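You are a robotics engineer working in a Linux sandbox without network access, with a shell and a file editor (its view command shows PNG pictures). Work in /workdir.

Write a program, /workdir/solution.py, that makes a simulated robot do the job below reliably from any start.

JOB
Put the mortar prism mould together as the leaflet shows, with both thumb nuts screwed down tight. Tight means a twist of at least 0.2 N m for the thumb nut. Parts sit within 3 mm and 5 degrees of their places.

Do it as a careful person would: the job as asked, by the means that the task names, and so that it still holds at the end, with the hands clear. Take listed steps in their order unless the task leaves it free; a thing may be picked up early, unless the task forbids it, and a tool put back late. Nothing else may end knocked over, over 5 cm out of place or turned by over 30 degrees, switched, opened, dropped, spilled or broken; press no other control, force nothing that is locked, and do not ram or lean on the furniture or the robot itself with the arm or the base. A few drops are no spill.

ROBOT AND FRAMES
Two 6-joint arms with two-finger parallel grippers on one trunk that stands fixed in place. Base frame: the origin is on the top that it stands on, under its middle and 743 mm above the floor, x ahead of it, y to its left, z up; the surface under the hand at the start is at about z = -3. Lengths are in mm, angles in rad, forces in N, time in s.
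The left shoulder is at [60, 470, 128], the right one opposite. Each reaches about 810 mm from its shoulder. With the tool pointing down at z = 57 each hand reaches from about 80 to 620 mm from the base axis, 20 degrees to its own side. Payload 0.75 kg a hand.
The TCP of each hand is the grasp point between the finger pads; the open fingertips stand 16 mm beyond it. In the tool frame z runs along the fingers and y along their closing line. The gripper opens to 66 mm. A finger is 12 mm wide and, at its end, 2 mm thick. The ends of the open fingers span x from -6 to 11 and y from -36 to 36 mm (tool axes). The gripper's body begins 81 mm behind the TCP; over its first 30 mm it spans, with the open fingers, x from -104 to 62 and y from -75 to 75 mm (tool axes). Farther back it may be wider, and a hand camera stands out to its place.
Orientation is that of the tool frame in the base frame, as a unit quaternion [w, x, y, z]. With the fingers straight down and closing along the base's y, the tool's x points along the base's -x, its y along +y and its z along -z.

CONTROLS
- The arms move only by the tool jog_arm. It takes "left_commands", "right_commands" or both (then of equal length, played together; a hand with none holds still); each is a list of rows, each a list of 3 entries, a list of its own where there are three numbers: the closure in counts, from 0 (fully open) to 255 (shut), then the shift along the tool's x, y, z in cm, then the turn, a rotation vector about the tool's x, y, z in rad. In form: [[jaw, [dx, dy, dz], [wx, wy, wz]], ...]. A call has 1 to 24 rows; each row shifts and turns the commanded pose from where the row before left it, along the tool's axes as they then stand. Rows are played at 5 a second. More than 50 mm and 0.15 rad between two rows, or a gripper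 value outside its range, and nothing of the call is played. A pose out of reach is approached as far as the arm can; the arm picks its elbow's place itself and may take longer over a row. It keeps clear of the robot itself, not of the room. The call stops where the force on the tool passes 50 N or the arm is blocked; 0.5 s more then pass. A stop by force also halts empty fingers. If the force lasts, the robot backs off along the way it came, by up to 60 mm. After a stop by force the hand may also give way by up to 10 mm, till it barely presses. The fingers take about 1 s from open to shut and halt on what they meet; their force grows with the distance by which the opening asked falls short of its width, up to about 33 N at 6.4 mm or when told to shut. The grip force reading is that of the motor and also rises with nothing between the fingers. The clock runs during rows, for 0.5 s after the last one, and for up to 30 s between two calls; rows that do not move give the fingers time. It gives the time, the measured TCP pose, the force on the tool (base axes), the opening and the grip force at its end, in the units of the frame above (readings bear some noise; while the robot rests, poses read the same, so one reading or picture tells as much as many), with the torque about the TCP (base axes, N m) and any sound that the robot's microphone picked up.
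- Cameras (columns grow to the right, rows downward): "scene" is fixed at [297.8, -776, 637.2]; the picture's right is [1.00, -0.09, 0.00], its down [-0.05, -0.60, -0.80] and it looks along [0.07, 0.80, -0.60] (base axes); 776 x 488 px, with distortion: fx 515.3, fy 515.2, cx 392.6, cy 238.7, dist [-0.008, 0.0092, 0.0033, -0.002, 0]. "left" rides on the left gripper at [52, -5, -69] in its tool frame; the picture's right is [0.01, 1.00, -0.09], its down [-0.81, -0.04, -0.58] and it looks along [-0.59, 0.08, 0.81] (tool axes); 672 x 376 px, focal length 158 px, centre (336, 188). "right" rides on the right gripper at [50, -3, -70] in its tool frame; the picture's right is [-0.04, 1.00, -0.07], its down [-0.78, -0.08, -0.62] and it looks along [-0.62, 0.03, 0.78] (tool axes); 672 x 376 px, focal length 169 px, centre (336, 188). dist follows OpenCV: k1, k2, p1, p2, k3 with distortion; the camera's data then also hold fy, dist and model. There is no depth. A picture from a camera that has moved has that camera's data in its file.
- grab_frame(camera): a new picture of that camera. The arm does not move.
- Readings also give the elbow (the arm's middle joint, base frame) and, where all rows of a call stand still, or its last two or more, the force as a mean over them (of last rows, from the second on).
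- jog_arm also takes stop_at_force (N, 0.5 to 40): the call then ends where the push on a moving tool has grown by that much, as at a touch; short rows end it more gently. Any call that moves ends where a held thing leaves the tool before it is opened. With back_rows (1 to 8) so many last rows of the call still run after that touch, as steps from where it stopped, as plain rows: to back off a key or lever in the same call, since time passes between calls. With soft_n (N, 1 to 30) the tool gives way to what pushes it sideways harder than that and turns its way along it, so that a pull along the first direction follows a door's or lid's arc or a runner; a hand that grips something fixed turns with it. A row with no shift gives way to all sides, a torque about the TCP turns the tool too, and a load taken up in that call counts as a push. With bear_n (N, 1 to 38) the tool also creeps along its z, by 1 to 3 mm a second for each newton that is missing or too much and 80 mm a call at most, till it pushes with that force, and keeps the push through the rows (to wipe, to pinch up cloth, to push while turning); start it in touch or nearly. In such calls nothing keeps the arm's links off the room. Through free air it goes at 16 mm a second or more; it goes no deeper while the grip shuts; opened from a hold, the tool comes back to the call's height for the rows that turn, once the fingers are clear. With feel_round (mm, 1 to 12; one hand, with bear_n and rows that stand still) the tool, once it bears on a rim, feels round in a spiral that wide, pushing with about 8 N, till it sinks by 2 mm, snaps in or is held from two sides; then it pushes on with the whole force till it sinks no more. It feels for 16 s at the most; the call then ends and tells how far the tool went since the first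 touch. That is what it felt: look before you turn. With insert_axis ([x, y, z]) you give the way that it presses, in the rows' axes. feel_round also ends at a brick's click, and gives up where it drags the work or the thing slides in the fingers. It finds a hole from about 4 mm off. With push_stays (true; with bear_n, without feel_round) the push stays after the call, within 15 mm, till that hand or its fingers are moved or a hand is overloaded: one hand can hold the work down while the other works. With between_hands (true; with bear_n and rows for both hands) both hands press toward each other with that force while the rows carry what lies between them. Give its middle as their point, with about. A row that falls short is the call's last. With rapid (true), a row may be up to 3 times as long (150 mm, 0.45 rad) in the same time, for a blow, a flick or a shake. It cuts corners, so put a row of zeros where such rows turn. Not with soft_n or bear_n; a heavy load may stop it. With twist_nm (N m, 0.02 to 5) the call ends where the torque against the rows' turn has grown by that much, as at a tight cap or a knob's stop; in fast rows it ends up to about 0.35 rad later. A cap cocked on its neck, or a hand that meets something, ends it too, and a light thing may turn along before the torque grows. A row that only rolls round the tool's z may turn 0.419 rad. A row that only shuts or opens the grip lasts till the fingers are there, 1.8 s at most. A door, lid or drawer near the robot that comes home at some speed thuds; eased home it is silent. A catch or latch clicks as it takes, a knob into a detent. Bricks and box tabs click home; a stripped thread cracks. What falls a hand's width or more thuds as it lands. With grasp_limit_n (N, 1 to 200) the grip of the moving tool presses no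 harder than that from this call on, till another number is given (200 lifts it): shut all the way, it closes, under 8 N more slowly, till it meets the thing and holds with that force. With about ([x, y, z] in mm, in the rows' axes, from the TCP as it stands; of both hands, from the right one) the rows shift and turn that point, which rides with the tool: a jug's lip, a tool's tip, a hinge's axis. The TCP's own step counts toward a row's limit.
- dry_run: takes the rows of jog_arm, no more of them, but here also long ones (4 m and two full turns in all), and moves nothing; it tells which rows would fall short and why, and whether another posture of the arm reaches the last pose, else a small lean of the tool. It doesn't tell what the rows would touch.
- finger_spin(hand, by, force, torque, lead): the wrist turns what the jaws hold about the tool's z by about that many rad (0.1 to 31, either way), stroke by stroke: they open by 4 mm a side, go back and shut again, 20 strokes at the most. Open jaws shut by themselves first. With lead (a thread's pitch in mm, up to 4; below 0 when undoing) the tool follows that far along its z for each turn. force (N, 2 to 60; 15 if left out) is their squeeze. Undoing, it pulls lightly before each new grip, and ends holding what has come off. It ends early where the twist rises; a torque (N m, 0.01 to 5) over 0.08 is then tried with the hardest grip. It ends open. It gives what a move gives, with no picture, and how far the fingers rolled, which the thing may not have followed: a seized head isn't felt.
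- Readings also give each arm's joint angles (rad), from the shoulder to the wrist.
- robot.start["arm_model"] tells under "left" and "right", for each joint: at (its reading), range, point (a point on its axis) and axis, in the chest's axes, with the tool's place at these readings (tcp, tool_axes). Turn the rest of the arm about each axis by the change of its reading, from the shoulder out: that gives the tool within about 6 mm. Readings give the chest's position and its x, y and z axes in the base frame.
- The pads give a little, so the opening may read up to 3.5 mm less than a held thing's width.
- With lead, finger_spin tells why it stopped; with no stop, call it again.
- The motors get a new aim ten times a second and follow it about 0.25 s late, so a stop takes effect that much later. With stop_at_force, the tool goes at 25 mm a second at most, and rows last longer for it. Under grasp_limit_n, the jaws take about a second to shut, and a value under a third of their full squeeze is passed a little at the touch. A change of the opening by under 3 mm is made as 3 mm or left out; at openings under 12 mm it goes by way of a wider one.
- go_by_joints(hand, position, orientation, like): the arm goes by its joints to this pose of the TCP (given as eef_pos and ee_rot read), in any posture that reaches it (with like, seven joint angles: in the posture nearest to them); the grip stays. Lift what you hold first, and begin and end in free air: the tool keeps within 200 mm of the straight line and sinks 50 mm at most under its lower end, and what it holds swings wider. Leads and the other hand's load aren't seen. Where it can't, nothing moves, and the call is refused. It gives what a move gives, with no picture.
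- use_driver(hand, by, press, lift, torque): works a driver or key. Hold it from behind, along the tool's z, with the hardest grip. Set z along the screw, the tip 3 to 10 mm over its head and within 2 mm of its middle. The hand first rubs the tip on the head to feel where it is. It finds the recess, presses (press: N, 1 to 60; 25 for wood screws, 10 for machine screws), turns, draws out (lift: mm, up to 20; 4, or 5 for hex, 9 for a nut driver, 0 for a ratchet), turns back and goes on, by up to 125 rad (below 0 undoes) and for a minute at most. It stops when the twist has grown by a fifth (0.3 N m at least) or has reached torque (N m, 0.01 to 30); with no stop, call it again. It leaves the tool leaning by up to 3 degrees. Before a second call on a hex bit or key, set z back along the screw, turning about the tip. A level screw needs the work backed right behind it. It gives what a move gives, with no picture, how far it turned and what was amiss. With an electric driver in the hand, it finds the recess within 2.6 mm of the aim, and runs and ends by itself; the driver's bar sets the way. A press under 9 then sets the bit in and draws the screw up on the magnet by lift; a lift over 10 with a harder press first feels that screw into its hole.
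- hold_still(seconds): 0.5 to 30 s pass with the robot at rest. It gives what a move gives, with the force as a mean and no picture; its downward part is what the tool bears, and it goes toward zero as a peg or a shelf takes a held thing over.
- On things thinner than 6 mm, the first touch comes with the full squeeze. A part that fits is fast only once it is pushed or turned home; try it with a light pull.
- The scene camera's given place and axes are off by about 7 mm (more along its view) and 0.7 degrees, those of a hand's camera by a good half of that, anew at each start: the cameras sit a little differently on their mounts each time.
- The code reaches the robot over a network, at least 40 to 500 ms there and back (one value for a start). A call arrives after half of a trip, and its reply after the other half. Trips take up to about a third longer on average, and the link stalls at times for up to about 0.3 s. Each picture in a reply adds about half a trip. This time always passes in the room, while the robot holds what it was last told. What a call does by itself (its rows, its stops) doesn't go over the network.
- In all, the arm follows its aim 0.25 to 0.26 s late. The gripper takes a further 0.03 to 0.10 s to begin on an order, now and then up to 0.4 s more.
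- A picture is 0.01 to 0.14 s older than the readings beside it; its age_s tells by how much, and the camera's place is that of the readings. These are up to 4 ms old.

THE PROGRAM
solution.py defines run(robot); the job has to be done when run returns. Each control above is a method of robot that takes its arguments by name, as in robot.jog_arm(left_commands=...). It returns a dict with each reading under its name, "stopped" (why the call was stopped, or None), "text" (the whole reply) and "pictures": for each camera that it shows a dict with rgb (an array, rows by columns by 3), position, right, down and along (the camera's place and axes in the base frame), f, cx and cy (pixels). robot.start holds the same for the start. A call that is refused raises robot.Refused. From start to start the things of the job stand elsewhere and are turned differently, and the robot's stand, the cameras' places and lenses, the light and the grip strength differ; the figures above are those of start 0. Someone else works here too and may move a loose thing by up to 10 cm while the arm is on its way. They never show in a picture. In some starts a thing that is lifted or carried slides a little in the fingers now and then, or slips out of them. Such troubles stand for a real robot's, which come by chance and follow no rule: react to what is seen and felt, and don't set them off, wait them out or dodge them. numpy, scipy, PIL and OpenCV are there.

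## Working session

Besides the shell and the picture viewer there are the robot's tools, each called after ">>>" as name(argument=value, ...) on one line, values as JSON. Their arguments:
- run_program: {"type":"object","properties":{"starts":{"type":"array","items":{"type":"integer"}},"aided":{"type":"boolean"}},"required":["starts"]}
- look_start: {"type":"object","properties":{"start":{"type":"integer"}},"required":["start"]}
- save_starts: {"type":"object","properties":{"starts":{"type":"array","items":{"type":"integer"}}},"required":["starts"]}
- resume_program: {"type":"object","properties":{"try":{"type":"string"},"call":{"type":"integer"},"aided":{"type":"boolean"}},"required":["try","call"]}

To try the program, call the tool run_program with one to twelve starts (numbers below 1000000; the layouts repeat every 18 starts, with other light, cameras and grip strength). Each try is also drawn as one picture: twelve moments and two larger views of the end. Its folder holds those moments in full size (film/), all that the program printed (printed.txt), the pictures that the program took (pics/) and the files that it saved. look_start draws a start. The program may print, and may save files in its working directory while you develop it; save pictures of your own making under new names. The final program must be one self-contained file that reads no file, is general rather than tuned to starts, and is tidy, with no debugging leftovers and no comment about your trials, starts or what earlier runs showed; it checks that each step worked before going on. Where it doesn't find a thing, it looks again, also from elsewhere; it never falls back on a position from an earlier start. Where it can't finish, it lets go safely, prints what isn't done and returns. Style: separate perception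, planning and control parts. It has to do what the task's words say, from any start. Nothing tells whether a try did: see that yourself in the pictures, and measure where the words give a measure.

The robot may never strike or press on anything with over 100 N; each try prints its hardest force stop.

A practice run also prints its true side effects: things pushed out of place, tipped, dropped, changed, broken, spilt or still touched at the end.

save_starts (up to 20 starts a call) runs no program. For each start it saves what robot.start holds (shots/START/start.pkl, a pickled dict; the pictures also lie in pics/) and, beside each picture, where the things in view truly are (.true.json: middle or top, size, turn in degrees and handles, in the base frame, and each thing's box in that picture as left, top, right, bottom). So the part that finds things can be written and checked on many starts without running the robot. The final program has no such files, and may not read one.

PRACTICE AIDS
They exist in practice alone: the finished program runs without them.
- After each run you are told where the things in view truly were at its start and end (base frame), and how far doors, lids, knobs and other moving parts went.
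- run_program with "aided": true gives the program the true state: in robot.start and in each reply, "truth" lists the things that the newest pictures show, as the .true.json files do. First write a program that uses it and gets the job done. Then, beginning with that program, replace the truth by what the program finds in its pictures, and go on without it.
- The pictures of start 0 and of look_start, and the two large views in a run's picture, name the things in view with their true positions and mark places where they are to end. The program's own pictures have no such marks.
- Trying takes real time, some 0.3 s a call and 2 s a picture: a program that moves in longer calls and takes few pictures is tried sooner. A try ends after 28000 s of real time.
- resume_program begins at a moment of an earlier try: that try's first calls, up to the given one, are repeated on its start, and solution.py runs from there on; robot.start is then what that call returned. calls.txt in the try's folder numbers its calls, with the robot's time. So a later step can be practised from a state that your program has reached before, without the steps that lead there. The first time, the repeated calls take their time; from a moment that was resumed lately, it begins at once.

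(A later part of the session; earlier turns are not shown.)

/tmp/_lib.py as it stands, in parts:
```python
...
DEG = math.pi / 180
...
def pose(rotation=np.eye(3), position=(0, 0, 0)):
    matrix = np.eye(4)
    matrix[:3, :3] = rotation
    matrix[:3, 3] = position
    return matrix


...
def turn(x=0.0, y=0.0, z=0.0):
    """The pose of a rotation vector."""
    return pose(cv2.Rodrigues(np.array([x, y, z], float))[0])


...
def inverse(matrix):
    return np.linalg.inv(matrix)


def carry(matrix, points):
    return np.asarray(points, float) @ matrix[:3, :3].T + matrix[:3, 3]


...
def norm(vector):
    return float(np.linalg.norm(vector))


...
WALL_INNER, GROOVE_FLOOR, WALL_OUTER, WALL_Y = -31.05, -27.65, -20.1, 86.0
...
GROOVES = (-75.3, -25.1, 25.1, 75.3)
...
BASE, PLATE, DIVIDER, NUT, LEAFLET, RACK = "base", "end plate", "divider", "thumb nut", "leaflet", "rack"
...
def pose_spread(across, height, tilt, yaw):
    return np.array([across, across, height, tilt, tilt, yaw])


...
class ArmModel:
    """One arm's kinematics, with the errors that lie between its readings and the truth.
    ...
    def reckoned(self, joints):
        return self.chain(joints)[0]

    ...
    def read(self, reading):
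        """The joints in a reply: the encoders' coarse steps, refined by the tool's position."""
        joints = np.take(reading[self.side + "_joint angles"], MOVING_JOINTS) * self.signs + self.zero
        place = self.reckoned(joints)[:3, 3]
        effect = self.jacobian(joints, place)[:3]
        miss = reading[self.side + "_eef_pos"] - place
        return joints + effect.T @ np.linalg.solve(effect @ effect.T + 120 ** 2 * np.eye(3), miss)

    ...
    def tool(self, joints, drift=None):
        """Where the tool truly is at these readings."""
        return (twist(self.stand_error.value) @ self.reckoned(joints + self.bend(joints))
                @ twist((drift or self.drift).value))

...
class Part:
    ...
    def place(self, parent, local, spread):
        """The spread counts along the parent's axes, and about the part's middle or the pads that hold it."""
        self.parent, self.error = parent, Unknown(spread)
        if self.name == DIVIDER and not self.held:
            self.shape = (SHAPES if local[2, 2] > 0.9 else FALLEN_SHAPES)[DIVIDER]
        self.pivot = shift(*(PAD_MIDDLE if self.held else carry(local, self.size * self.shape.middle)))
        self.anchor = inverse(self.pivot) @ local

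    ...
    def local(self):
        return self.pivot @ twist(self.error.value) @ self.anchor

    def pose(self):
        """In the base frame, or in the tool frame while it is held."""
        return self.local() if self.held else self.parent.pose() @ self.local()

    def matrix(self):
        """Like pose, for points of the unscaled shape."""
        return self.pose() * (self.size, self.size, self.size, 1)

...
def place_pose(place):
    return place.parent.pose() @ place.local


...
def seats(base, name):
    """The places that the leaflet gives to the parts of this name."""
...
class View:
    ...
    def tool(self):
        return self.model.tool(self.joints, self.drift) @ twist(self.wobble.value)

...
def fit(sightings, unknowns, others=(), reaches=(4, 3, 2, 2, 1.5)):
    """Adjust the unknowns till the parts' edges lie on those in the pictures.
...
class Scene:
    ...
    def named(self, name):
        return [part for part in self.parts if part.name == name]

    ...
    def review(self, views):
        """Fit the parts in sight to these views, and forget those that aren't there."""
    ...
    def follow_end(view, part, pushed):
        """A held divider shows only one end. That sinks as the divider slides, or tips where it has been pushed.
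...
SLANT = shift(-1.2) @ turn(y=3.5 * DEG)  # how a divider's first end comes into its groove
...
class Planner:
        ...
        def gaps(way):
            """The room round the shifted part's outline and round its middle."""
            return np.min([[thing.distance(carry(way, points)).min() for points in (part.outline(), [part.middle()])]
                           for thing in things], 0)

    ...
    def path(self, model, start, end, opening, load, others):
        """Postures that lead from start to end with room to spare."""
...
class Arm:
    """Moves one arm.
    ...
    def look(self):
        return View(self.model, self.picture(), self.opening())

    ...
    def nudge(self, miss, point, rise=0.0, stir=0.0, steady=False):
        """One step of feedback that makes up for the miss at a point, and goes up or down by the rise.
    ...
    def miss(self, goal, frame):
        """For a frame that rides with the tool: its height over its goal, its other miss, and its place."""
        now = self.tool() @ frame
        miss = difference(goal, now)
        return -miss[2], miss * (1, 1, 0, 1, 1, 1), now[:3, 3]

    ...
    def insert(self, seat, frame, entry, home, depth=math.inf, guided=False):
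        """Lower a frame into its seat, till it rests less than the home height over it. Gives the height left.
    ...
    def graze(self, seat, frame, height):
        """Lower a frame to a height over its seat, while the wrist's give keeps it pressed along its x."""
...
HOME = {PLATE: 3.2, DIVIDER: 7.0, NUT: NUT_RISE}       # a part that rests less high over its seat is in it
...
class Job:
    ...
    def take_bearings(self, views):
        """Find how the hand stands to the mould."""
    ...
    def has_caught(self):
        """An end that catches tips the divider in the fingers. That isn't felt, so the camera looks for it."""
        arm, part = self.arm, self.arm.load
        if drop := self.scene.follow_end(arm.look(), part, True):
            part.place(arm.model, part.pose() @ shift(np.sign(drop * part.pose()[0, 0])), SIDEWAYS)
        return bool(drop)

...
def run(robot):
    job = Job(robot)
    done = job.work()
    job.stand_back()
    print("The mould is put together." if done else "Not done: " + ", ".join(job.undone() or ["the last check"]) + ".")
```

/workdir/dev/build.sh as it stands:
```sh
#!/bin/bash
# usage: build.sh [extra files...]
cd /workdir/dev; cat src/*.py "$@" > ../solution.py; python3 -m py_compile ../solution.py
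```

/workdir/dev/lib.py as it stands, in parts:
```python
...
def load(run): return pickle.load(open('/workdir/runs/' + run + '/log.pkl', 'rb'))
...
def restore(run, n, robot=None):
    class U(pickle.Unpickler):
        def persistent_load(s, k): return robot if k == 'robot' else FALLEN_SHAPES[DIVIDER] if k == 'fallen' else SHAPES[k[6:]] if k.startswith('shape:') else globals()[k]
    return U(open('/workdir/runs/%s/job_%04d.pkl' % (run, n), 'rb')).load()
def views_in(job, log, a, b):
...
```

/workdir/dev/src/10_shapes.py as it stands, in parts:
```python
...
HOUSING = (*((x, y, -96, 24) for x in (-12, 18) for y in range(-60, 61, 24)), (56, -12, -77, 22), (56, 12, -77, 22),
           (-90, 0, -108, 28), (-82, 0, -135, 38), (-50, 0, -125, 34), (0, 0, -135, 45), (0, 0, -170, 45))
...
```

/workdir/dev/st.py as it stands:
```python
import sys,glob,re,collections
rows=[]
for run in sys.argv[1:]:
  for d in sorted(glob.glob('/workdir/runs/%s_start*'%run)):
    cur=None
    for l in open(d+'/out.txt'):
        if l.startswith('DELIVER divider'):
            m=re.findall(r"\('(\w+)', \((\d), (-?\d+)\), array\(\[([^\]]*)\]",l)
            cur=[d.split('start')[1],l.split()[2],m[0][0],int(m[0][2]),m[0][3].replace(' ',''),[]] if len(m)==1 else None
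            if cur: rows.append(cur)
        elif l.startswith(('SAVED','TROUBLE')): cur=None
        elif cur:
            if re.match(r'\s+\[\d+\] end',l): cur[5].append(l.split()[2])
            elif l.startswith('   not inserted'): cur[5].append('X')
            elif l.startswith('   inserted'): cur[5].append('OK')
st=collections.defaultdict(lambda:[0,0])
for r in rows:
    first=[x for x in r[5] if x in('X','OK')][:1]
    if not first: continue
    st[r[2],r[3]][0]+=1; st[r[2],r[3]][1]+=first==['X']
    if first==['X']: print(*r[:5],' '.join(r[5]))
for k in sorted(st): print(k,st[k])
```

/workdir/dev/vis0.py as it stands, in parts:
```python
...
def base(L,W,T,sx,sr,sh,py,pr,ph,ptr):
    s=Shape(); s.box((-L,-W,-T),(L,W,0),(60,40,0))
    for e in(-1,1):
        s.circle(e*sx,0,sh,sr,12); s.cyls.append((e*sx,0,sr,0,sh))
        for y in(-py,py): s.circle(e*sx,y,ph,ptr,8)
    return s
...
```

```bash
cd /workdir/dev; cat > t30.py <<'E'
exec(open('lib.py').read())
import re
def one(run):
    ns=sorted(int(f[-8:-4]) for f in glob.glob('/workdir/runs/%s/job_*.pkl'%run))
    start,log=load(run); n=ns[-1]; a,b=n,len(log)
    if run.endswith('132'): n=1080; a,b=1065,1080
    job=restore(run,n); sc=job.scene
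    views=views_in(job,log,a,b)[:4]
    ps=sorted([p for p in sc.named(PLATE) if p.fitted],key=lambda p:p.seat)
    if len(views)<3 or len(ps)<2: return
    sc.review(views)
    for p in ps: p.place(p.parent,p.local(),pose_spread(3,0.1,0.1*DEG,3*DEG))
    shown=[sc.base]+[p for p in sc.parts if p.fitted]
    fit([(v,p) for p in shown for v in views],[v.drift for v in views]+[p.error for p in shown],sc.parts,(3,2,2,1.5,1.5))
    e=[p.error.value for p in ps]
    inv=inverse(sc.base.pose()); gaps=[]
    for y in GROOVES:
        g=0
        for p in ps:
            pts=carry(inv@p.matrix(),np.array([(GROOVE_FLOOR,y,40),(GROOVE_FLOOR,-y,40.)]))
            g+=abs(pts[np.argmax(pts[:,1]*y),0])
        gaps.append(g-2*84.25*sc.size)
    # outcomes per seat
    S=[place_pose(s)[:2,3] for s in seats(sc.base,DIVIDER)]; out=['']*4; cur=None
    for l in open('/workdir/runs/%s/out.txt'%run):
        if l.startswith('DELIVER divider'):
            m=re.findall(r"array\(\[([^\]]*)\]",l); cur=None
            if len(m)==1:
                d=[norm(np.array(eval(m[0]))[:2]-s) for s in S]
                if min(d)<20: cur=int(np.argmin(d))
        elif l.startswith(('SAVED','TROUBLE')): cur=None
        elif cur is not None:
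            if l.startswith('   not inserted'): out[cur]+='X'
            elif l.startswith('   inserted'): out[cur]+='o'
    print(run[9:],'size %.3f'%sc.size,' '.join('%5.2f'%g for g in gaps),'yaw %5.2f %5.2f'%(e[0][5]/DEG,e[1][5]/DEG),'y %.1f %.1f'%(e[0][1],e[1][1]),' '.join(o or '-' for o in out))
say=lambda *a:0
for r in sys.argv[1:]:
    for d in sorted(glob.glob('/workdir/runs/%s_start*'%r)): one(os.path.basename(d))
E
python3 t30.py 032 > /tmp/o1 2>&1 & python3 t30.py 033 > /tmp/o2 2>&1; wait; cat /tmp/o1 /tmp/o2
```

```text
109 size 1.040 -0.47 -0.46 -0.46 -0.45 yaw  0.02  0.02 y 0.8 0.8 o o o o
114 size 0.952 -1.42 -0.98 -0.55 -0.11 yaw  0.10  0.62 y 0.5 0.6 o o o o
121 size 1.036 -0.11 -0.09 -0.07 -0.05 yaw  0.03  0.05 y -0.6 -0.3 Xo Xo o o
122 size 0.929 -0.29 -0.22 -0.15 -0.08 yaw -0.16 -0.08 y 0.0 -0.3 o o o o
123 size 0.964 -0.05  0.06  0.17  0.28 yaw  0.04  0.17 y 0.3 0.3 o o Xo XXo
124 size 0.995 -0.08 -0.39 -0.70 -1.01 yaw  0.09 -0.26 y -0.3 -0.3 o o o o
125 size 0.948 -0.36 -0.50 -0.64 -0.77 yaw  0.08 -0.08 y 0.2 0.1 o o Xo Xo
126 size 0.949 -1.18 -0.75 -0.33  0.10 yaw  0.19  0.71 y -0.3 -0.0 o o o o
127 size 1.038 -0.02 -0.26 -0.50 -0.74 yaw  0.11 -0.15 y 0.4 0.3 XXXo o XXXo o
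128 size 0.986 -0.71 -0.41 -0.11  0.20 yaw -0.34  0.02 y 0.3 0.9 o o o o
129 size 1.050  0.04 -0.56 -1.17 -1.77 yaw  0.65 -0.01 y -0.1 0.6 o o o o
130 size 0.930 -0.35 -0.52 -0.69 -0.86 yaw  0.05 -0.16 y -0.3 -0.1 o o XXo Xo
131 size 1.047 -0.10 -0.10 -0.09 -0.09 yaw -0.02 -0.02 y 0.6 0.9 o o o XXXXo
132 size 0.951  0.04 -0.48 -1.00 -1.51 yaw  0.27 -0.35 y 0.2 -0.2 o o X XXXXXXXXXXXXXXXXXX
133 size 0.950 -0.69 -0.59 -0.50 -0.41 yaw -0.03  0.08 y -0.2 -0.7 XXXo o o o
134 size 0.995 -0.09 -0.34 -0.59 -0.84 yaw  0.21 -0.08 y 0.2 0.2 o o o o
135 size 1.074 -1.25 -1.44 -1.63 -1.82 yaw  0.22  0.01 y -0.3 -0.1 o o o o
136 size 1.012 -0.65 -0.68 -0.71 -0.74 yaw -0.24 -0.27 y 0.1 0.2 XXo Xo Xo o
137 size 0.951 -0.79 -0.64 -0.50 -0.35 yaw -0.02  0.15 y 0.8 0.7 o Xo o o
138 size 1.034 -0.60 -0.45 -0.31 -0.17 yaw  0.19  0.34 y -0.5 -0.3 o o o o
139 size 1.035 -0.24 -0.47 -0.69 -0.92 yaw  0.17 -0.08 y -0.7 -0.3 o o o o
140 size 0.930  0.46 -0.03 -0.53 -1.03 yaw  0.20 -0.41 y -0.3 0.7 o o o o
141 size 0.963 -0.86 -1.33 -1.81 -2.28 yaw  0.65  0.09 y -0.4 -0.3 o o o o
142 size 0.996 -1.21 -0.71 -0.21  0.29 yaw -0.22  0.35 y 0.5 0.7 o Xo o o
```

```bash
cd /workdir/dev; cat > devprobe.py <<'E'
def _lig(self, place, end):
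    arm, part, seat, home = self.arm, self.arm.load, place_pose(place) @ end, HOME[DIVIDER]
    arm.insert(seat @ SLANT, part.pose() @ end, place.entry, home, depth=3)
    if self.has_caught(): return False
    arm.graze(seat, part.pose() @ end, place.entry - 14)
    if self.has_caught(): return False
    if arm.insert(seat, part.pose() @ end, place.entry, home, depth=27, guided=True) < 15:
        got = []
        for half in (0, math.pi):
            for _ in range(2): arm.graze(place_pose(place) @ end @ turn(z=half), part.pose() @ end @ turn(z=half), None)
            view = arm.look(); self.take_bearings([view]); self.scene.follow_end(view, part, True)
            d = inverse(place_pose(place) @ end) @ arm.tool() @ part.pose() @ end
            got.append([d[0, 3], d[1, 3], d[1, 3] - 160 * d[1, 0]])
        got = np.array(got)
        say('PROBE', arm.side, 'seat y %.0f' % place.local[1, 3], 'play %.1f' % (got[0, 0] - got[1, 0]), 'mid/side/farside', got.mean(0).round(1), 'near' if (part.pose() @ end)[0, 0] < 0 else 'far')
    return arm.insert(place_pose(place) @ end, part.pose() @ end, place.entry, home, guided=True) < home
Job.lower_into_grooves = _lig
_graze = Arm.graze
def _g(self, seat, frame, height):
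    if height is not None: return _graze(self, seat, frame, height)
    lead, along = self.wrist_lead, np.r_[seat[:3, 0], 0, 0, 0]
    for _ in range(2):
        self.nudge(along * 4.5, self.miss(seat, frame)[2], 0, steady=True); self.wrist_lead = lead
Arm.graze = _g
MOST_TROUBLES = 4
E
./build.sh devhooks.py devrun.py devprobe.py
```

```text
(no output)
```

>>> run_program(starts=[132,131,141,127])

```text
start 132: the program ran to its end; ended at 1883 s after 1141 calls; force stops 0; side effects: none; picture: runs/044_start132/film.png
truly, at the start (base frame, mm): mould base middle [389.0, -25.0, 10.0], turned -20.0 degrees; end plate middle [193.0, -268.0, 14.0], turned 61.0 degrees; end plate middle [332.0, -429.0, 14.0], turned -103.0 degrees; mould divider middle [322.0, 276.0, 22.0], turned 2.0 degrees; mould divider middle [323.0, 232.0, 22.0], turned 2.0 degrees; mould divider middle [325.0, 189.0, 22.0], turned 2.0 degrees; mould divider middle [326.0, 145.0, 22.0], turned 2.0 degrees; thumb nut middle [261.0, 326.0, 7.0], turned 140.0 degrees; thumb nut middle [430.0, 360.0, 7.0], turned -163.0 degrees; leaflet middle [686.0, -170.0, 119.0], turned -79.0 degrees
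truly, at the end (base frame, mm): mould base middle [390.0, -27.0, 10.0], turned -20.0 degrees; end plate middle [299.0, 7.0, 27.0], turned 160.0 degrees; end plate middle [482.0, -61.0, 27.0], turned -21.0 degrees; mould divider middle [416.0, 40.0, 27.0], turned 160.0 degrees; mould divider middle [399.0, -4.0, 27.0], turned 160.0 degrees; mould divider middle [365.0, -94.0, 27.0], turned 160.0 degrees; mould divider middle [382.0, -49.0, 27.0], turned 160.0 degrees; thumb nut middle [291.0, 10.0, 38.0], turned -1.0 degrees; thumb nut middle [490.0, -63.0, 38.0], turned 95.0 degrees
Trouble: the end plate isn't where it was.
Trouble: the divider doesn't go into its place.
Trouble: the right arm was stopped in row 5 (right hand): the held thing left the tool; the commanded pose is now the measured one.
END True []

start 131: the program ran to its end; ended at 1365 s after 947 calls; force stops 0; side effects: none; picture: runs/044_start131/film.png
truly, at the start (base frame, mm): mould base middle [243.0, -6.0, 11.0], turned 85.0 degrees; end plate middle [392.0, -238.0, 15.0], turned -17.0 degrees; end plate middle [150.0, -265.0, 15.0], turned -21.0 degrees; mould divider middle [327.0, 367.0, 25.0], turned -5.0 degrees; mould divider middle [323.0, 319.0, 25.0], turned -5.0 degrees; mould divider middle [319.0, 271.0, 25.0], turned -5.0 degrees; mould divider middle [315.0, 223.0, 25.0], turned -5.0 degrees; thumb nut middle [423.0, 27.0, 8.0], turned 95.0 degrees; thumb nut middle [545.0, 415.0, 7.0], turned -148.0 degrees; leaflet middle [592.0, -122.0, 123.0], turned -98.0 degrees
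truly, at the end (base frame, mm): mould base middle [243.0, -6.0, 11.0], turned 85.0 degrees; end plate middle [253.0, 102.0, 30.0], turned 85.0 degrees; end plate middle [233.0, -113.0, 30.0], turned -95.0 degrees; mould divider middle [217.0, -4.0, 30.0], turned 85.0 degrees; mould divider middle [269.0, -9.0, 30.0], turned 85.0 degrees; mould divider middle [321.0, -12.0, 30.0], turned 85.0 degrees; mould divider middle [165.0, 2.0, 30.0], turned 85.0 degrees; thumb nut middle [232.0, -121.0, 42.0], turned 71.0 degrees; thumb nut middle [254.0, 110.0, 42.0], turned -178.0 degrees
END True []

start 141: the program ran to its end; ended at 1650 s after 1040 calls; force stops 0; side effects: none; picture: runs/044_start141/film.png
truly, at the start (base frame, mm): mould base middle [194.0, -84.0, 12.0], turned 97.0 degrees; end plate middle [504.0, -34.0, 16.0], turned 39.0 degrees; end plate middle [210.0, -348.0, 16.0], turned -147.0 degrees; mould divider middle [278.0, 318.0, 24.0], turned 2.0 degrees; mould divider middle [287.0, 274.0, 24.0], turned 1.0 degrees; mould divider middle [288.0, 229.0, 24.0], turned 1.0 degrees; mould divider middle [289.0, 185.0, 24.0], turned 1.0 degrees; thumb nut middle [487.0, 282.0, 9.0], turned 41.0 degrees; thumb nut middle [289.0, 382.0, 9.0], turned 99.0 degrees; leaflet middle [674.0, -72.0, 123.0], turned -88.0 degrees
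truly, at the end (base frame, mm): mould base middle [194.0, -84.0, 12.0], turned 97.0 degrees; end plate middle [181.0, 15.0, 29.0], turned 97.0 degrees; end plate middle [207.0, -182.0, 29.0], turned -82.0 degrees; mould divider middle [218.0, -81.0, 29.0], turned 97.0 degrees; mould divider middle [170.0, -86.0, 29.0], turned 98.0 degrees; mould divider middle [266.0, -75.0, 29.0], turned 97.0 degrees; mould divider middle [122.0, -94.0, 29.0], turned 98.0 degrees; thumb nut middle [181.0, 23.0, 41.0], turned -175.0 degrees; thumb nut middle [208.0, -190.0, 41.0], turned -56.0 degrees
Trouble: the end plate isn't where it was.
Trouble: the end plate isn't where it was.
Trouble: the base isn't where it was.
Trouble: the thumb nut didn't stay where it was put.
END True []

start 127: the program ran to its end; ended at 399 s after 207 calls; force stops 0; side effects: none; picture: runs/044_start127/film.png
truly, at the start (base frame, mm): mould base middle [365.0, -118.0, 8.0], turned -176.0 degrees; end plate middle [279.0, -360.0, 12.0], turned 82.0 degrees; end plate middle [238.0, -498.0, 12.0], turned 177.0 degrees; mould divider middle [264.0, 204.0, 22.0], turned -3.0 degrees; mould divider middle [273.0, 157.0, 22.0], turned -3.0 degrees; mould divider middle [259.0, 109.0, 22.0], turned -3.0 degrees; mould divider middle [257.0, 61.0, 22.0], turned -3.0 degrees; thumb nut middle [532.0, 73.0, 5.0], turned -15.0 degrees; thumb nut middle [279.0, 20.0, 11.0], turned -117.0 degrees; leaflet middle [646.0, -167.0, 115.0], turned -95.0 degrees
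truly, at the end (base frame, mm): mould base middle [365.0, -118.0, 8.0], turned -176.0 degrees; end plate middle [259.0, -126.0, 27.0], turned -176.0 degrees; end plate middle [200.0, -558.0, 15.0], turned -171.0 degrees; mould divider middle [264.0, 204.0, 22.0], turned -3.0 degrees; mould divider middle [273.0, 157.0, 22.0], turned -3.0 degrees; mould divider middle [259.0, 109.0, 22.0], turned -3.0 degrees; mould divider middle [257.0, 61.0, 22.0], turned -3.0 degrees; thumb nut middle [532.0, 73.0, 5.0], turned -15.0 degrees; thumb nut middle [279.0, 20.0, 11.0], turned -117.0 degrees
Trouble: the end plate isn't where it was.
Trouble: the right arm doesn't follow its aim.
Trouble: the right arm doesn't follow its aim.
Trouble: the right arm doesn't follow its aim.
Trouble: the right arm doesn't follow its aim.
END False ['end plate', 'thumb nut', 'thumb nut', 'divider', 'divider', 'divider', 'divider']
```

```bash
cd /workdir/dev; grep -E 'PROBE|^END|TROUBLE' ../runs/044_*/out.txt | cut -c18-150; python3 st.py 044; python3 - <<'E'
s=open('t30.py').read().replace("if run.endswith('132')","if run=='033_start132'"); open('t30.py','w').write(s)
E
python3 t30.py 044
```

```text
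127/out.txt:TROUBLE 47 the end plate isn't where it was
127/out.txt:TROUBLE 113 the right arm doesn't follow its aim
127/out.txt:TROUBLE 134 the right arm doesn't follow its aim
127/out.txt:TROUBLE 156 the right arm doesn't follow its aim
127/out.txt:TROUBLE 200 the right arm doesn't follow its aim
127/out.txt:END False ['end plate', 'thumb nut', 'thumb nut', 'divider', 'divider', 'divider', 'divider'] 205 398.9 real 388
131/out.txt:PROBE left seat y 26 play 1.4 mid/side/farside [ 0.7  0.2 -0.2] near
131/out.txt:PROBE left seat y -26 play 0.9 mid/side/farside [-1.   0.5 -0.2] near
131/out.txt:PROBE left seat y 79 play 1.3 mid/side/farside [-1.6 -0.3 -0.5] near
131/out.txt:PROBE left seat y -79 play 1.9 mid/side/farside [-0.1  1.  -0.4] near
131/out.txt:END True [] 947 1364.7 real 1406
132/out.txt:TROUBLE 47 the end plate isn't where it was
132/out.txt:PROBE left seat y 72 play 9.3 mid/side/farside [-4.5  0.4 -0.2] near
132/out.txt:PROBE left seat y 24 play 0.4 mid/side/farside [ 0.6 -0.   0.1] near
132/out.txt:TROUBLE 920 the divider doesn't go into its place
132/out.txt:TROUBLE 978 the right arm was stopped in row 5 (right hand): the held thing left the tool; the commanded pose is now the 
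132/out.txt:PROBE right seat y -72 play 1.1 mid/side/farside [ 0.   1.5 -0.7] near
132/out.txt:PROBE left seat y -24 play 0.4 mid/side/farside [ 0.6 -0.3 -0.2] near
132/out.txt:END True [] 1141 1882.9 real 1846
141/out.txt:TROUBLE 93 the end plate isn't where it was
141/out.txt:TROUBLE 118 the end plate isn't where it was
141/out.txt:TROUBLE 165 the base isn't where it was
141/out.txt:TROUBLE 256 the thumb nut didn't stay where it was put
141/out.txt:PROBE left seat y -73 play 1.6 mid/side/farside [-0.7  0.2  0.5] near
141/out.txt:PROBE left seat y 73 play -0.0 mid/side/farside [-3.6 -0.2  0.9] near
141/out.txt:PROBE left seat y 24 play 0.1 mid/side/farside [-2.   1.4  1. ] near
141/out.txt:PROBE left seat y -24 play -0.2 mid/side/farside [-2.1  0.8  0.7] near
141/out.txt:END True [] 1040 1650.1 real 1627
131 701 left 20 267.,-5.,4. -0.0 14.0 X 4.75 -0.0 -0.0 0.0 0.0 OK
132 886 left 30 382.,-48.,5. 7.25 0.0 5.25 X
141 766 left -10 124.,-91.,6. 2.75 0.0 2.5 X -0.0 0.0 -0.0 -0.0 OK
('left', -10) [3, 1]
('left', 0) [1, 0]
('left', 20) [5, 1]
('left', 30) [3, 1]
('right', 10) [1, 0]
131 size 1.048 -0.05 -0.07 -0.09 -0.11 yaw -0.02 -0.04 y 0.2 0.7 o Xo o o
132 size 0.951 -1.50 -1.30 -1.10 -0.90 yaw -0.37 -0.13 y -0.1 0.2 o Xo o o
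141 size 0.963 -1.18 -1.17 -1.16 -1.16 yaw  0.08  0.08 y 0.2 0.2 o o o Xo
```

```bash
cd /workdir/runs; f(){ sed -n "/^DELIVER divider $2/,/not inserted/p" 044_start$1/out.txt | grep -E 'graze|\] (end|load)' | cut -c1-110; echo; }; f 131 701; f 132 886; f 141 766; grep -vE 'nudge|review' 044_start127/out.txt | sed -n '/SAVED 10/,$p' | cut -c1-260 | head -40
```

```text
  [075] load 0.79 [-0.0 -0.1 -0.0 | -0.01 -0.00 0.07] 10.3
  [077] load 0.77 [-0.0 -0.0 -0.0 | 0.00 -0.00 0.01] 10.3
  [079] end -0.0
     graze h 36.0 along -2.1 side 1.7 yaw -0.29
     graze h 35.5 along -2.0 side 2.3 yaw -0.45
     graze h 35.5 along -1.9 side 2.1 yaw -0.19
     graze h 35.6 along -1.8 side 2.0 yaw -0.20
     graze h 34.7 along -1.5 side 1.5 yaw 0.14
     graze h 33.0 along -1.3 side 1.8 yaw 0.22
     graze h 31.1 along -0.8 side 1.7 yaw 0.17
     graze h 28.3 along -1.0 side 1.2 yaw 0.25
  [080] end 14.0

  [096] end 7.25
  [097] load 0.60 [-3.6 0.2 6.3 | 0.00 0.00 0.05] 9.2
  [099] load 0.59 [0.0 0.1 0.0 | 0.00 0.00 -0.06] 9.2
  [101] end 0.0
     graze h 31.8 along -0.5 side -0.3 yaw -0.22
     graze h 30.8 along -0.1 side -1.4 yaw 0.11
     graze h 30.6 along -0.3 side -2.0 yaw 0.20
     graze h 30.4 along -0.2 side -1.9 yaw 0.10
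     graze h 27.9 along -0.1 side -2.3 yaw 0.26
     graze h 24.4 along 0.5 side -1.5 yaw 0.02
  [102] end 5.25

  [096] end 2.75
  [097] load 0.51 [0.5 0.4 2.7 | 0.02 0.00 -0.20] 9.2
  [099] load 0.34 [-0.0 -0.4 -0.0 | -0.06 0.00 0.63] 9.2
  [101] end 0.0
     graze h 32.3 along -1.4 side -0.6 yaw 0.05
     graze h 31.1 along -0.7 side -0.8 yaw -0.02
     graze h 28.4 along -0.8 side -0.8 yaw 0.03
     graze h 27.1 along -0.6 side -0.7 yaw 0.13
     graze h 27.1 along -0.6 side -0.7 yaw 0.13
     graze h 25.8 along -0.7 side -0.5 yaw 0.12
     graze h 24.9 along -0.8 side -0.7 yaw 0.11
  [102] end 2.5

SAVED 105 t=214 real 249
ROUTE end plate 105 [ 197.25 -570.11   10.07] [('right', (1, 20), array([ 486., -114.,    3.]))]
       swung right [-0.23 -0.4   2.4  -0.31  1.14 -1.6 ] [207.8 -562.8 93.2 | 111.43 -122.20 18.98]
  [013] pick 0.83 [0.1 0.4 0.2 | 0.04 0.08 0.35] [-0.3 0.0 1.7 | 0.26 0.10 0.09]
  [014] pick 0.84 [-0.2 0.4 0.2 | 0.10 0.14 0.33] [-0.4 -0.0 1.9 | 0.18 0.20 0.11]
   #113 jog_arm None ["right hand out of reach, approached as far as the arm can: row 1 (row 1: the arm would meet the robot's body; short by 12.0 mm and 0.0 rad)"]
TROUBLE 113 the right arm doesn't follow its aim
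       swung right [-0.5  -0.39  2.09  0.07  1.45  2.33] [216.9 -551.7 160.6 | -178.27 -22.67 1.19]
       swung right [-0.56 -0.49  2.16  0.08  1.48  0.77] [192.3 -547.6 165.6 | -116.10 -137.55 0.41]
       swung right [-0.71 -0.48  2.15  0.08  1.48 -0.58] [179.8 -567.8 163.3 | -17.80 -178.69 -0.16]
       swung right [-0.71 -0.37  2.09  0.08  1.43 -2.08] [200.3 -585.4 161.0 | 108.80 -142.99 -1.30]
  [015] around
  [016] around
  [017] around
  [018] around
SAVED 127 t=256 real 280
ROUTE end plate 127 [ 197.81 -569.85   10.07] [('right', (1, 20), array([ 486., -114.,    3.]))]
       swung right [-0.22 -0.4   2.4  -0.31  1.14 -1.6 ] [201.5 -569.1 94.4 | 110.00 -121.56 18.77]
  [019] pick 0.83 [-0.3 0.2 0.2 | 0.01 0.06 0.28] [-0.4 -0.0 1.6 | 0.19 0.02 0.07]
  [020] pick 0.83 [-0.9 0.1 0.2 | 0.11 0.13 0.37] [-0.2 0.0 2.0 | 0.10 0.11 -0.01]
   #134 jog_arm None ["right hand out of reach, approached as far as the arm can: row 1 (row 1: the arm would meet the robot's body; short by 13.0 mm and 0.017 rad)"]
TROUBLE 134 the right arm doesn't follow its aim
       swung right [-0.51 -0.39  2.1   0.08  1.45  2.32] [216.4 -552.9 161.0 | -178.19 -22.11 1.10]
       swung right [-0.56 -0.5   2.16  0.08  1.49  0.77] [192.7 -547.9 166.4 | -116.01 -137.58 -0.08]
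       swung right [-0.71 -0.48  2.15  0.08  1.48 -0.58] [180.2 -567.5 163.6 | -18.28 -178.59 -0.64]
       swung right [-0.71 -0.37  2.09  0.08  1.43 -2.08] [200.3 -584.8 161.3 | 107.87 -143.88 -1.12]
  [021] around
  [022] around
  [023] around
  [024] around
SAVED 148 t=294 real 309
ROUTE end plate 148 [ 197.9  -569.89   10.07] [('right', (1, 20), array([ 486., -114.,    3.]))]
       swung right [-0.22 -0.4   2.4  -0.31  1.14 -1.6 ] [202.9 -568.5 94.7 | 109.71 -122.04 18.82]
  [025] pick 0.85 [-0.3 0.3 0.2 | 0.05 0.06 0.31] [-0.3 -0.0 1.6 | 0.20 0.13 0.08]
  [026] pick 0.83 [-0.6 0.2 0.2 | 0.09 0.15 0.33] [-0.3 -0.0 1.9 | 0.24 0.15 0.07]
   #155 jog_arm None ["right hand out of reach, approached as far as the arm can: row 1 (row 1: the arm would meet the robot's body; short by 13.0 mm and 0.0 rad)"]
   gave in [-0.  0. -1.  0.  0. -1.]
TROUBLE 156 the right arm doesn't follow its aim
       swung right [-0.51 -0.39  2.1   0.07  1.44  2.33] [217.2 -551.1 160.9 | -177.75 -23.80 1.33]
       swung right [-0.56 -0.5   2.16  0.08  1.49  0.77] [192.5 -547.0 166.2 | -115.10 -138.13 0.23]
```

```bash
cd /workdir/runs; sed -n '/\[014\] pick/,/TROUBLE 113/p' 044_start127/out.txt | cut -c1-150; sed -n '/\[026\] pick/,/TROUBLE 156/p' 044_start127/out.txt | cut -c1-150; sed -n '/SAVED 170/,/TROUBLE 200/p' 044_start127/out.txt | cut -c1-190 | tail -22; cd ../dev; sed -n '/def leeway/,/def burden/p' src/20_model.py | head -50; grep -n -A6 '^ROBOT_BODIES' src/*.py
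```

```text
  [014] pick 0.84 [-0.2 0.4 0.2 | 0.10 0.14 0.33] [-0.4 -0.0 1.9 | 0.18 0.20 0.11]
   #113 jog_arm None ["right hand out of reach, approached as far as the arm can: row 1 (row 1: the arm would meet the robot's body; short by 12.0 mm 
TROUBLE 113 the right arm doesn't follow its aim
  [026] pick 0.83 [-0.6 0.2 0.2 | 0.09 0.15 0.33] [-0.3 -0.0 1.9 | 0.24 0.15 0.07]
   #155 jog_arm None ["right hand out of reach, approached as far as the arm can: row 1 (row 1: the arm would meet the robot's body; short by 13.0 mm 
   gave in [-0.  0. -1.  0.  0. -1.]
TROUBLE 156 the right arm doesn't follow its aim
    def leeway(self, joints):
        """How far a posture is from the joints' stops, a stretched elbow and a straight wrist."""
        return min((joints - self.limits[:, 0]).min(), (self.limits[:, 1] - joints).min(),
                   joints[2] - 0.25, joints[4] - 0.3)


class Part:
    """A thing of the kit. Its pose counts from its parent: the bench, the base, or a hand that holds it."""

    def __init__(self, name, scale, parent, local, spread, shape=None):
        self.name, self.scale, self.shape = name, scale, shape or SHAPES[name]
        self.parent = self.pivot = self.anchor = self.error = None
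        self.seat = None                     # which seat of the mould it has, if any
        self.tight = False                   # of a nut
        self.tries = 0                       # to pick it up where it lies
        self.place(parent, local, spread)

    def place(self, parent, local, spread):
        """The spread counts along the parent's axes, and about the part's middle or the pads that hold it."""
        self.parent, self.error = parent, Unknown(spread)
        if self.name == DIVIDER and not self.held:
            self.shape = (SHAPES if local[2, 2] > 0.9 else FALLEN_SHAPES)[DIVIDER]
        self.pivot = shift(*(PAD_MIDDLE if self.held else carry(local, self.size * self.shape.middle)))
        self.anchor = inverse(self.pivot) @ local

    @property
    def size(self):
        return self.scale.value[0]

    @property
    def weight(self):
        return WEIGHT[self.name] * self.size ** 3

    @property
    def fitted(self):
        return self.seat is not None

    @property
    def held(self):
        return isinstance(self.parent, ArmModel)

    def local(self):
        return self.pivot @ twist(self.error.value) @ self.anchor

    def pose(self):
        """In the base frame, or in the tool frame while it is held."""
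        return self.local() if self.held else self.parent.pose() @ self.local()

    def matrix(self):
        """Like pose, for points of the unscaled shape."""
src/10_shapes.py:236:ROBOT_BODIES = [(shift(0, 10), post_shape(58, 70)), (shift(45, 10) @ turn(y=-0.34), post_shape(30, 600)),
src/10_shapes.py-237-                *((shift(60, y), shape) for y in (-470, 470)
src/10_shapes.py-238-                  for shape in (block_shape((-200, -102, 0), (102, 102, 20)), post_shape(68, 110)))]
src/10_shapes.py-239-WEIGHT = {PLATE: 6.3, DIVIDER: 5.0, NUT: 1.0}
src/10_shapes.py-240-
src/10_shapes.py-241-
```

```bash
cd /workdir/dev; grep -l "meet the robot" ../runs/0[2-4]*/out.txt | wc -l; sed -n '/^def hand_balls/,/^def /p' src/10_shapes.py; cat > t31.py <<'E'
exec(open('lib.py').read())
import re
for f in sorted(glob.glob('/workdir/runs/0[2-4]*/out.txt')):
    t=open(f).read()
    if 'meet the robot' not in t: continue
    run=f.split('/')[3]
    try: start,log=load(run)
    except Exception: continue
    for i,(n,k,r) in enumerate(log):
        if 'meet the robot' in r['text']:
            side='left' if 'left_commands' in k else 'right'; m=ArmModel(start,side); q=m.read(r); T=m.reckoned(q)
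            print(run,i+1,side,q.round(2).tolist(),T[:3,3].round(),'shoulder in tool',carry(inverse(T),m.shoulder).round(),re.findall('short by ([\d.]+)',r['text'])[:1])
E
python3 t31.py 2>&1 | cut -c1-200
```

```text
4
def hand_balls(opening):
    """Balls (x, y, z, radius) in the tool frame that cover a hand."""
    fingers = [(x, side * (opening / 2 + y), z, 1.5 - z / 15) for z, back, front, thick in FINGER
               for x in np.linspace(back, front, 2 + (front - back) // 15) for side in (-1, 1) for y in (0, thick)]
    return np.vstack([fingers, HOUSING])


def hand_shape(opening):
/workdir/dev/t31.py:12: SyntaxWarning: invalid escape sequence '\d'
  print(run,i+1,side,q.round(2).tolist(),T[:3,3].round(),'shoulder in tool',carry(inverse(T),m.shoulder).round(),re.findall('short by ([\d.]+)',r['text'])[:1])
025_start41 87 right [1.45, -0.44, 2.71, 0.8, 0.43, -0.76] [  24. -266.   48.] shoulder in tool [ 127.   -4. -182.] ['11.0']
025_start41 88 right [1.45, -0.44, 2.71, 0.8, 0.43, -0.76] [  24. -266.   48.] shoulder in tool [ 127.   -4. -182.] ['10.0']
025_start41 93 right [0.93, -0.37, 2.69, 0.78, 0.56, -1.0] [ 110. -279.   40.] shoulder in tool [ 130.   28. -171.] ['21.0']
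025_start41 94 right [0.92, -0.37, 2.69, 0.78, 0.56, -1.0] [ 111. -280.   40.] shoulder in tool [ 130.   28. -170.] ['19.0']
025_start41 96 right [0.81, -0.32, 2.69, 0.85, 0.55, -1.12] [ 130. -283.   35.] shoulder in tool [ 130.   36. -175.] ['19.0']
025_start41 97 right [0.81, -0.32, 2.69, 0.85, 0.55, -1.12] [ 130. -283.   35.] shoulder in tool [ 130.   36. -175.] ['17.0']
025_start41 98 right [0.81, -0.32, 2.69, 0.85, 0.55, -1.12] [ 130. -283.   35.] shoulder in tool [ 130.   36. -175.] ['17.0']
025_start41 99 right [0.81, -0.32, 2.69, 0.85, 0.55, -1.12] [ 130. -283.   35.] shoulder in tool [ 130.   36. -175.] ['18.0']
025_start41 100 right [0.81, -0.32, 2.69, 0.85, 0.55, -1.12] [ 130. -283.   35.] shoulder in tool [ 130.   36. -175.] ['18.0']
025_start41 101 right [0.81, -0.32, 2.69, 0.85, 0.55, -1.12] [ 130. -283.   35.] shoulder in tool [ 130.   36. -175.] ['16.0']
025_start41 102 right [0.81, -0.32, 2.69, 0.85, 0.55, -1.12] [ 130. -283.   35.] shoulder in tool [ 130.   36. -175.] ['17.0']
025_start41 103 right [0.81, -0.32, 2.69, 0.85, 0.55, -1.12] [ 130. -283.   35.] shoulder in tool [ 130.   36. -175.] ['18.0']
025_start41 104 right [0.81, -0.32, 2.69, 0.85, 0.55, -1.12] [ 130. -283.   35.] shoulder in tool [ 130.   36. -175.] ['17.0']
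025_start41 105 right [0.81, -0.32, 2.69, 0.85, 0.55, -1.12] [ 130. -283.   35.] shoulder in tool [ 130.   36. -175.] ['18.0']
025_start41 106 right [0.81, -0.32, 2.69, 0.85, 0.55, -1.12] [ 130. -283.   35.] shoulder in tool [ 130.   36. -175.] ['17.0']
025_start41 107 right [0.81, -0.32, 2.69, 0.85, 0.55, -1.12] [ 130. -283.   35.] shoulder in tool [ 130.   36. -175.] ['17.0']
025_start41 108 right [0.81, -0.32, 2.69, 0.85, 0.55, -1.12] [ 130. -283.   35.] shoulder in tool [ 130.   36. -175.] ['17.0']
025_start41 109 right [0.81, -0.32, 2.69, 0.85, 0.55, -1.12] [ 130. -283.   35.] shoulder in tool [ 130.   36. -175.] ['16.0']
025_start41 110 right [0.81, -0.32, 2.69, 0.85, 0.55, -1.12] [ 130. -283.   35.] shoulder in tool [ 130.   36. -175.] ['17.0']
025_start41 111 right [0.81, -0.32, 2.69, 0.85, 0.55, -1.12] [ 130. -283.   35.] shoulder in tool [ 130.   36. -175.] ['17.0']
032_start128 435 left [-0.27, -0.12, 2.52, -0.02, 0.67, -2.34] [236. 418.  13.] shoulder in tool [-123.  122. -130.] ['4.0']
033_start135 435 left [-1.58, -0.49, 2.68, 0.7, 0.81, -1.32] [152. 320.  54.] shoulder in tool [ 108.   66. -143.] ['26.0']
044_start127 113 right [-0.22, -0.3, 2.49, -0.34, 0.97, -1.53] [ 200. -558.   55.] shoulder in tool [-56. 148. -87.] ['12.0']
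044_start127 134 right [-0.22, -0.31, 2.49, -0.35, 0.97, -1.53] [ 200. -558.   56.] shoulder in tool [-57. 147. -87.] ['13.0']
044_start127 155 right [-0.23, -0.3, 2.48, -0.34, 0.98, -1.54] [ 200. -559.   56.] shoulder in tool [-57. 148. -86.] ['13.0']
044_start127 199 right [-0.67, -0.26, 2.46, 0.06, 0.98, 0.72] [ 188. -559.   47.] shoulder in tool [ 112. -112.  -75.] ['6.0']
```

```bash
cd /workdir/dev; grep -n -A3 '^HOUSING' src/10_shapes.py; cat > t32.py <<'E'
exec(open('lib.py').read())
H=np.array(HOUSING,float)
for f in sorted(glob.glob('/workdir/runs/03[0-3]*/out.txt')+glob.glob('/workdir/runs/044*127/out.txt')+glob.glob('/workdir/runs/025*41/out.txt')):
    run=f.split('/')[3]; start,log=load(run); M={s:ArmModel(start,s) for s in('left','right')}; best={}
    for i,(n,k,r) in enumerate(log):
        if n!='jog_arm': continue
        side='left' if 'left_commands' in k else 'right'; m=M[side]; q=m.read(r)
        if q[2]<2.2: continue
        s=carry(inverse(m.reckoned(q)),m.shoulder); d=norm(s-(0,0,-130)); g='meet the robot' in r['text']
        e=(np.linalg.norm(H[:,:3]-s,axis=1)-H[:,3]).min()
        if d<180 and d<best.get(g,(999,))[0]: best[g]=(round(d),round(e),i,s.round().tolist())
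    for g,b in best.items(): print(run,'GUARD' if g else '',*b)
E
python3 t32.py
```

```text
206:HOUSING = (*((x, y, -96, 24) for x in (-12, 18) for y in range(-60, 61, 24)), (56, -12, -77, 22), (56, 12, -77, 22),
207-           (-90, 0, -108, 28), (-82, 0, -135, 38), (-50, 0, -125, 34), (0, 0, -135, 45), (0, 0, -170, 45))
208-
209-
025_start41  141 89 91 [132.0, 25.0, -174.0]
025_start41 GUARD 138 83 87 [127.0, -4.0, -182.0]
031_start115  172 88 179 [78.0, 152.0, -116.0]
031_start117  175 106 700 [164.0, 62.0, -125.0]
032_start128  171 91 426 [-119.0, 122.0, -113.0]
032_start128 GUARD 173 91 434 [-123.0, 122.0, -130.0]
033_start133  165 79 99 [15.0, 162.0, -104.0]
033_start135  126 75 437 [108.0, 65.0, -140.0]
033_start135 GUARD 127 77 434 [108.0, 66.0, -143.0]
044_start127  164 74 135 [-54.0, 148.0, -88.0]
044_start127 GUARD 164 75 133 [-57.0, 147.0, -87.0]
```

```bash
cd /workdir/dev; cat > st2.py <<'E'
import sys,glob,re
for run in sys.argv[1:]:
  for d in sorted(glob.glob('/workdir/runs/%s_start*'%run)):
    cur=''
    for l in open(d+'/out.txt'):
        if l.startswith(('ROUTE','DELIVER')): cur=' '.join(l.split()[:3])+' '+''.join(re.findall(r"\('(\w+', .*?), array",l)[:1])
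        m=re.match(r'\s+\[\d+\] load (\S+) \[(\S+) (\S+) (\S+) \| (\S+) (\S+) (\S+)\]',l)
        if m and 'plate' in cur and abs(float(m[4]))>2.2: print(d.split('start')[1],cur,m[0][12:])
E
python3 st2.py 030 031 032 033 | head -50
```

```text
102 DELIVER end plate right', (0, 10)  0.35 [0.2 -0.6 2.5 | 0.88 1.61 0.25]
102 DELIVER end plate right', (0, 10)  0.35 [0.2 -0.7 2.5 | 2.39 0.45 0.06]
103 DELIVER end plate right', (0, 20)  0.79 [1.3 0.0 3.8 | 0.49 2.54 0.45]
107 DELIVER end plate right', (0, -20)  0.71 [2.1 -0.0 7.0 | 0.42 -0.19 -0.26]
108 DELIVER end plate right', (0, 0)  0.60 [0.3 0.1 3.1 | 0.82 0.27 -0.20]
108 DELIVER end plate left', (0, 20)  0.85 [-1.7 -0.0 4.3 | 0.26 1.50 -0.07]
115 DELIVER end plate right', (0, -10)  0.81 [5.6 -0.0 15.7 | 0.26 -0.17 0.34]
116 DELIVER end plate right', (0, 20)  0.81 [-0.3 -0.2 3.0 | 0.33 1.01 0.23]
120 DELIVER end plate right', (0, 30)  0.77 [-3.2 -0.4 7.6 | 0.68 1.77 0.42]
122 DELIVER end plate left', (0, 40)  0.87 [-3.0 -0.2 6.2 | 0.40 3.37 0.17]
126 DELIVER end plate right', (0, 0)  0.83 [0.4 -0.4 4.7 | 1.27 0.20 -0.04]
130 DELIVER end plate right', (0, 20)  0.82 [-1.1 -0.1 4.0 | 0.30 1.43 0.07]
130 DELIVER end plate right', (1, 20)  0.82 [-0.6 -0.1 3.0 | 0.02 1.47 0.01]
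137 ROUTE end plate right', (0, 10)  0.75 [0.6 -0.2 5.3 | 0.38 1.25 0.12]
137 DELIVER end plate right', (0, 10)  0.81 [-0.1 -0.2 2.9 | 0.15 0.68 0.09]
138 DELIVER end plate right', (0, 30)  0.80 [-1.5 -0.3 5.4 | 0.48 1.58 0.31]
139 DELIVER end plate right', (0, 20)  0.79 [-1.1 -0.1 3.9 | 0.43 1.01 0.12]
```

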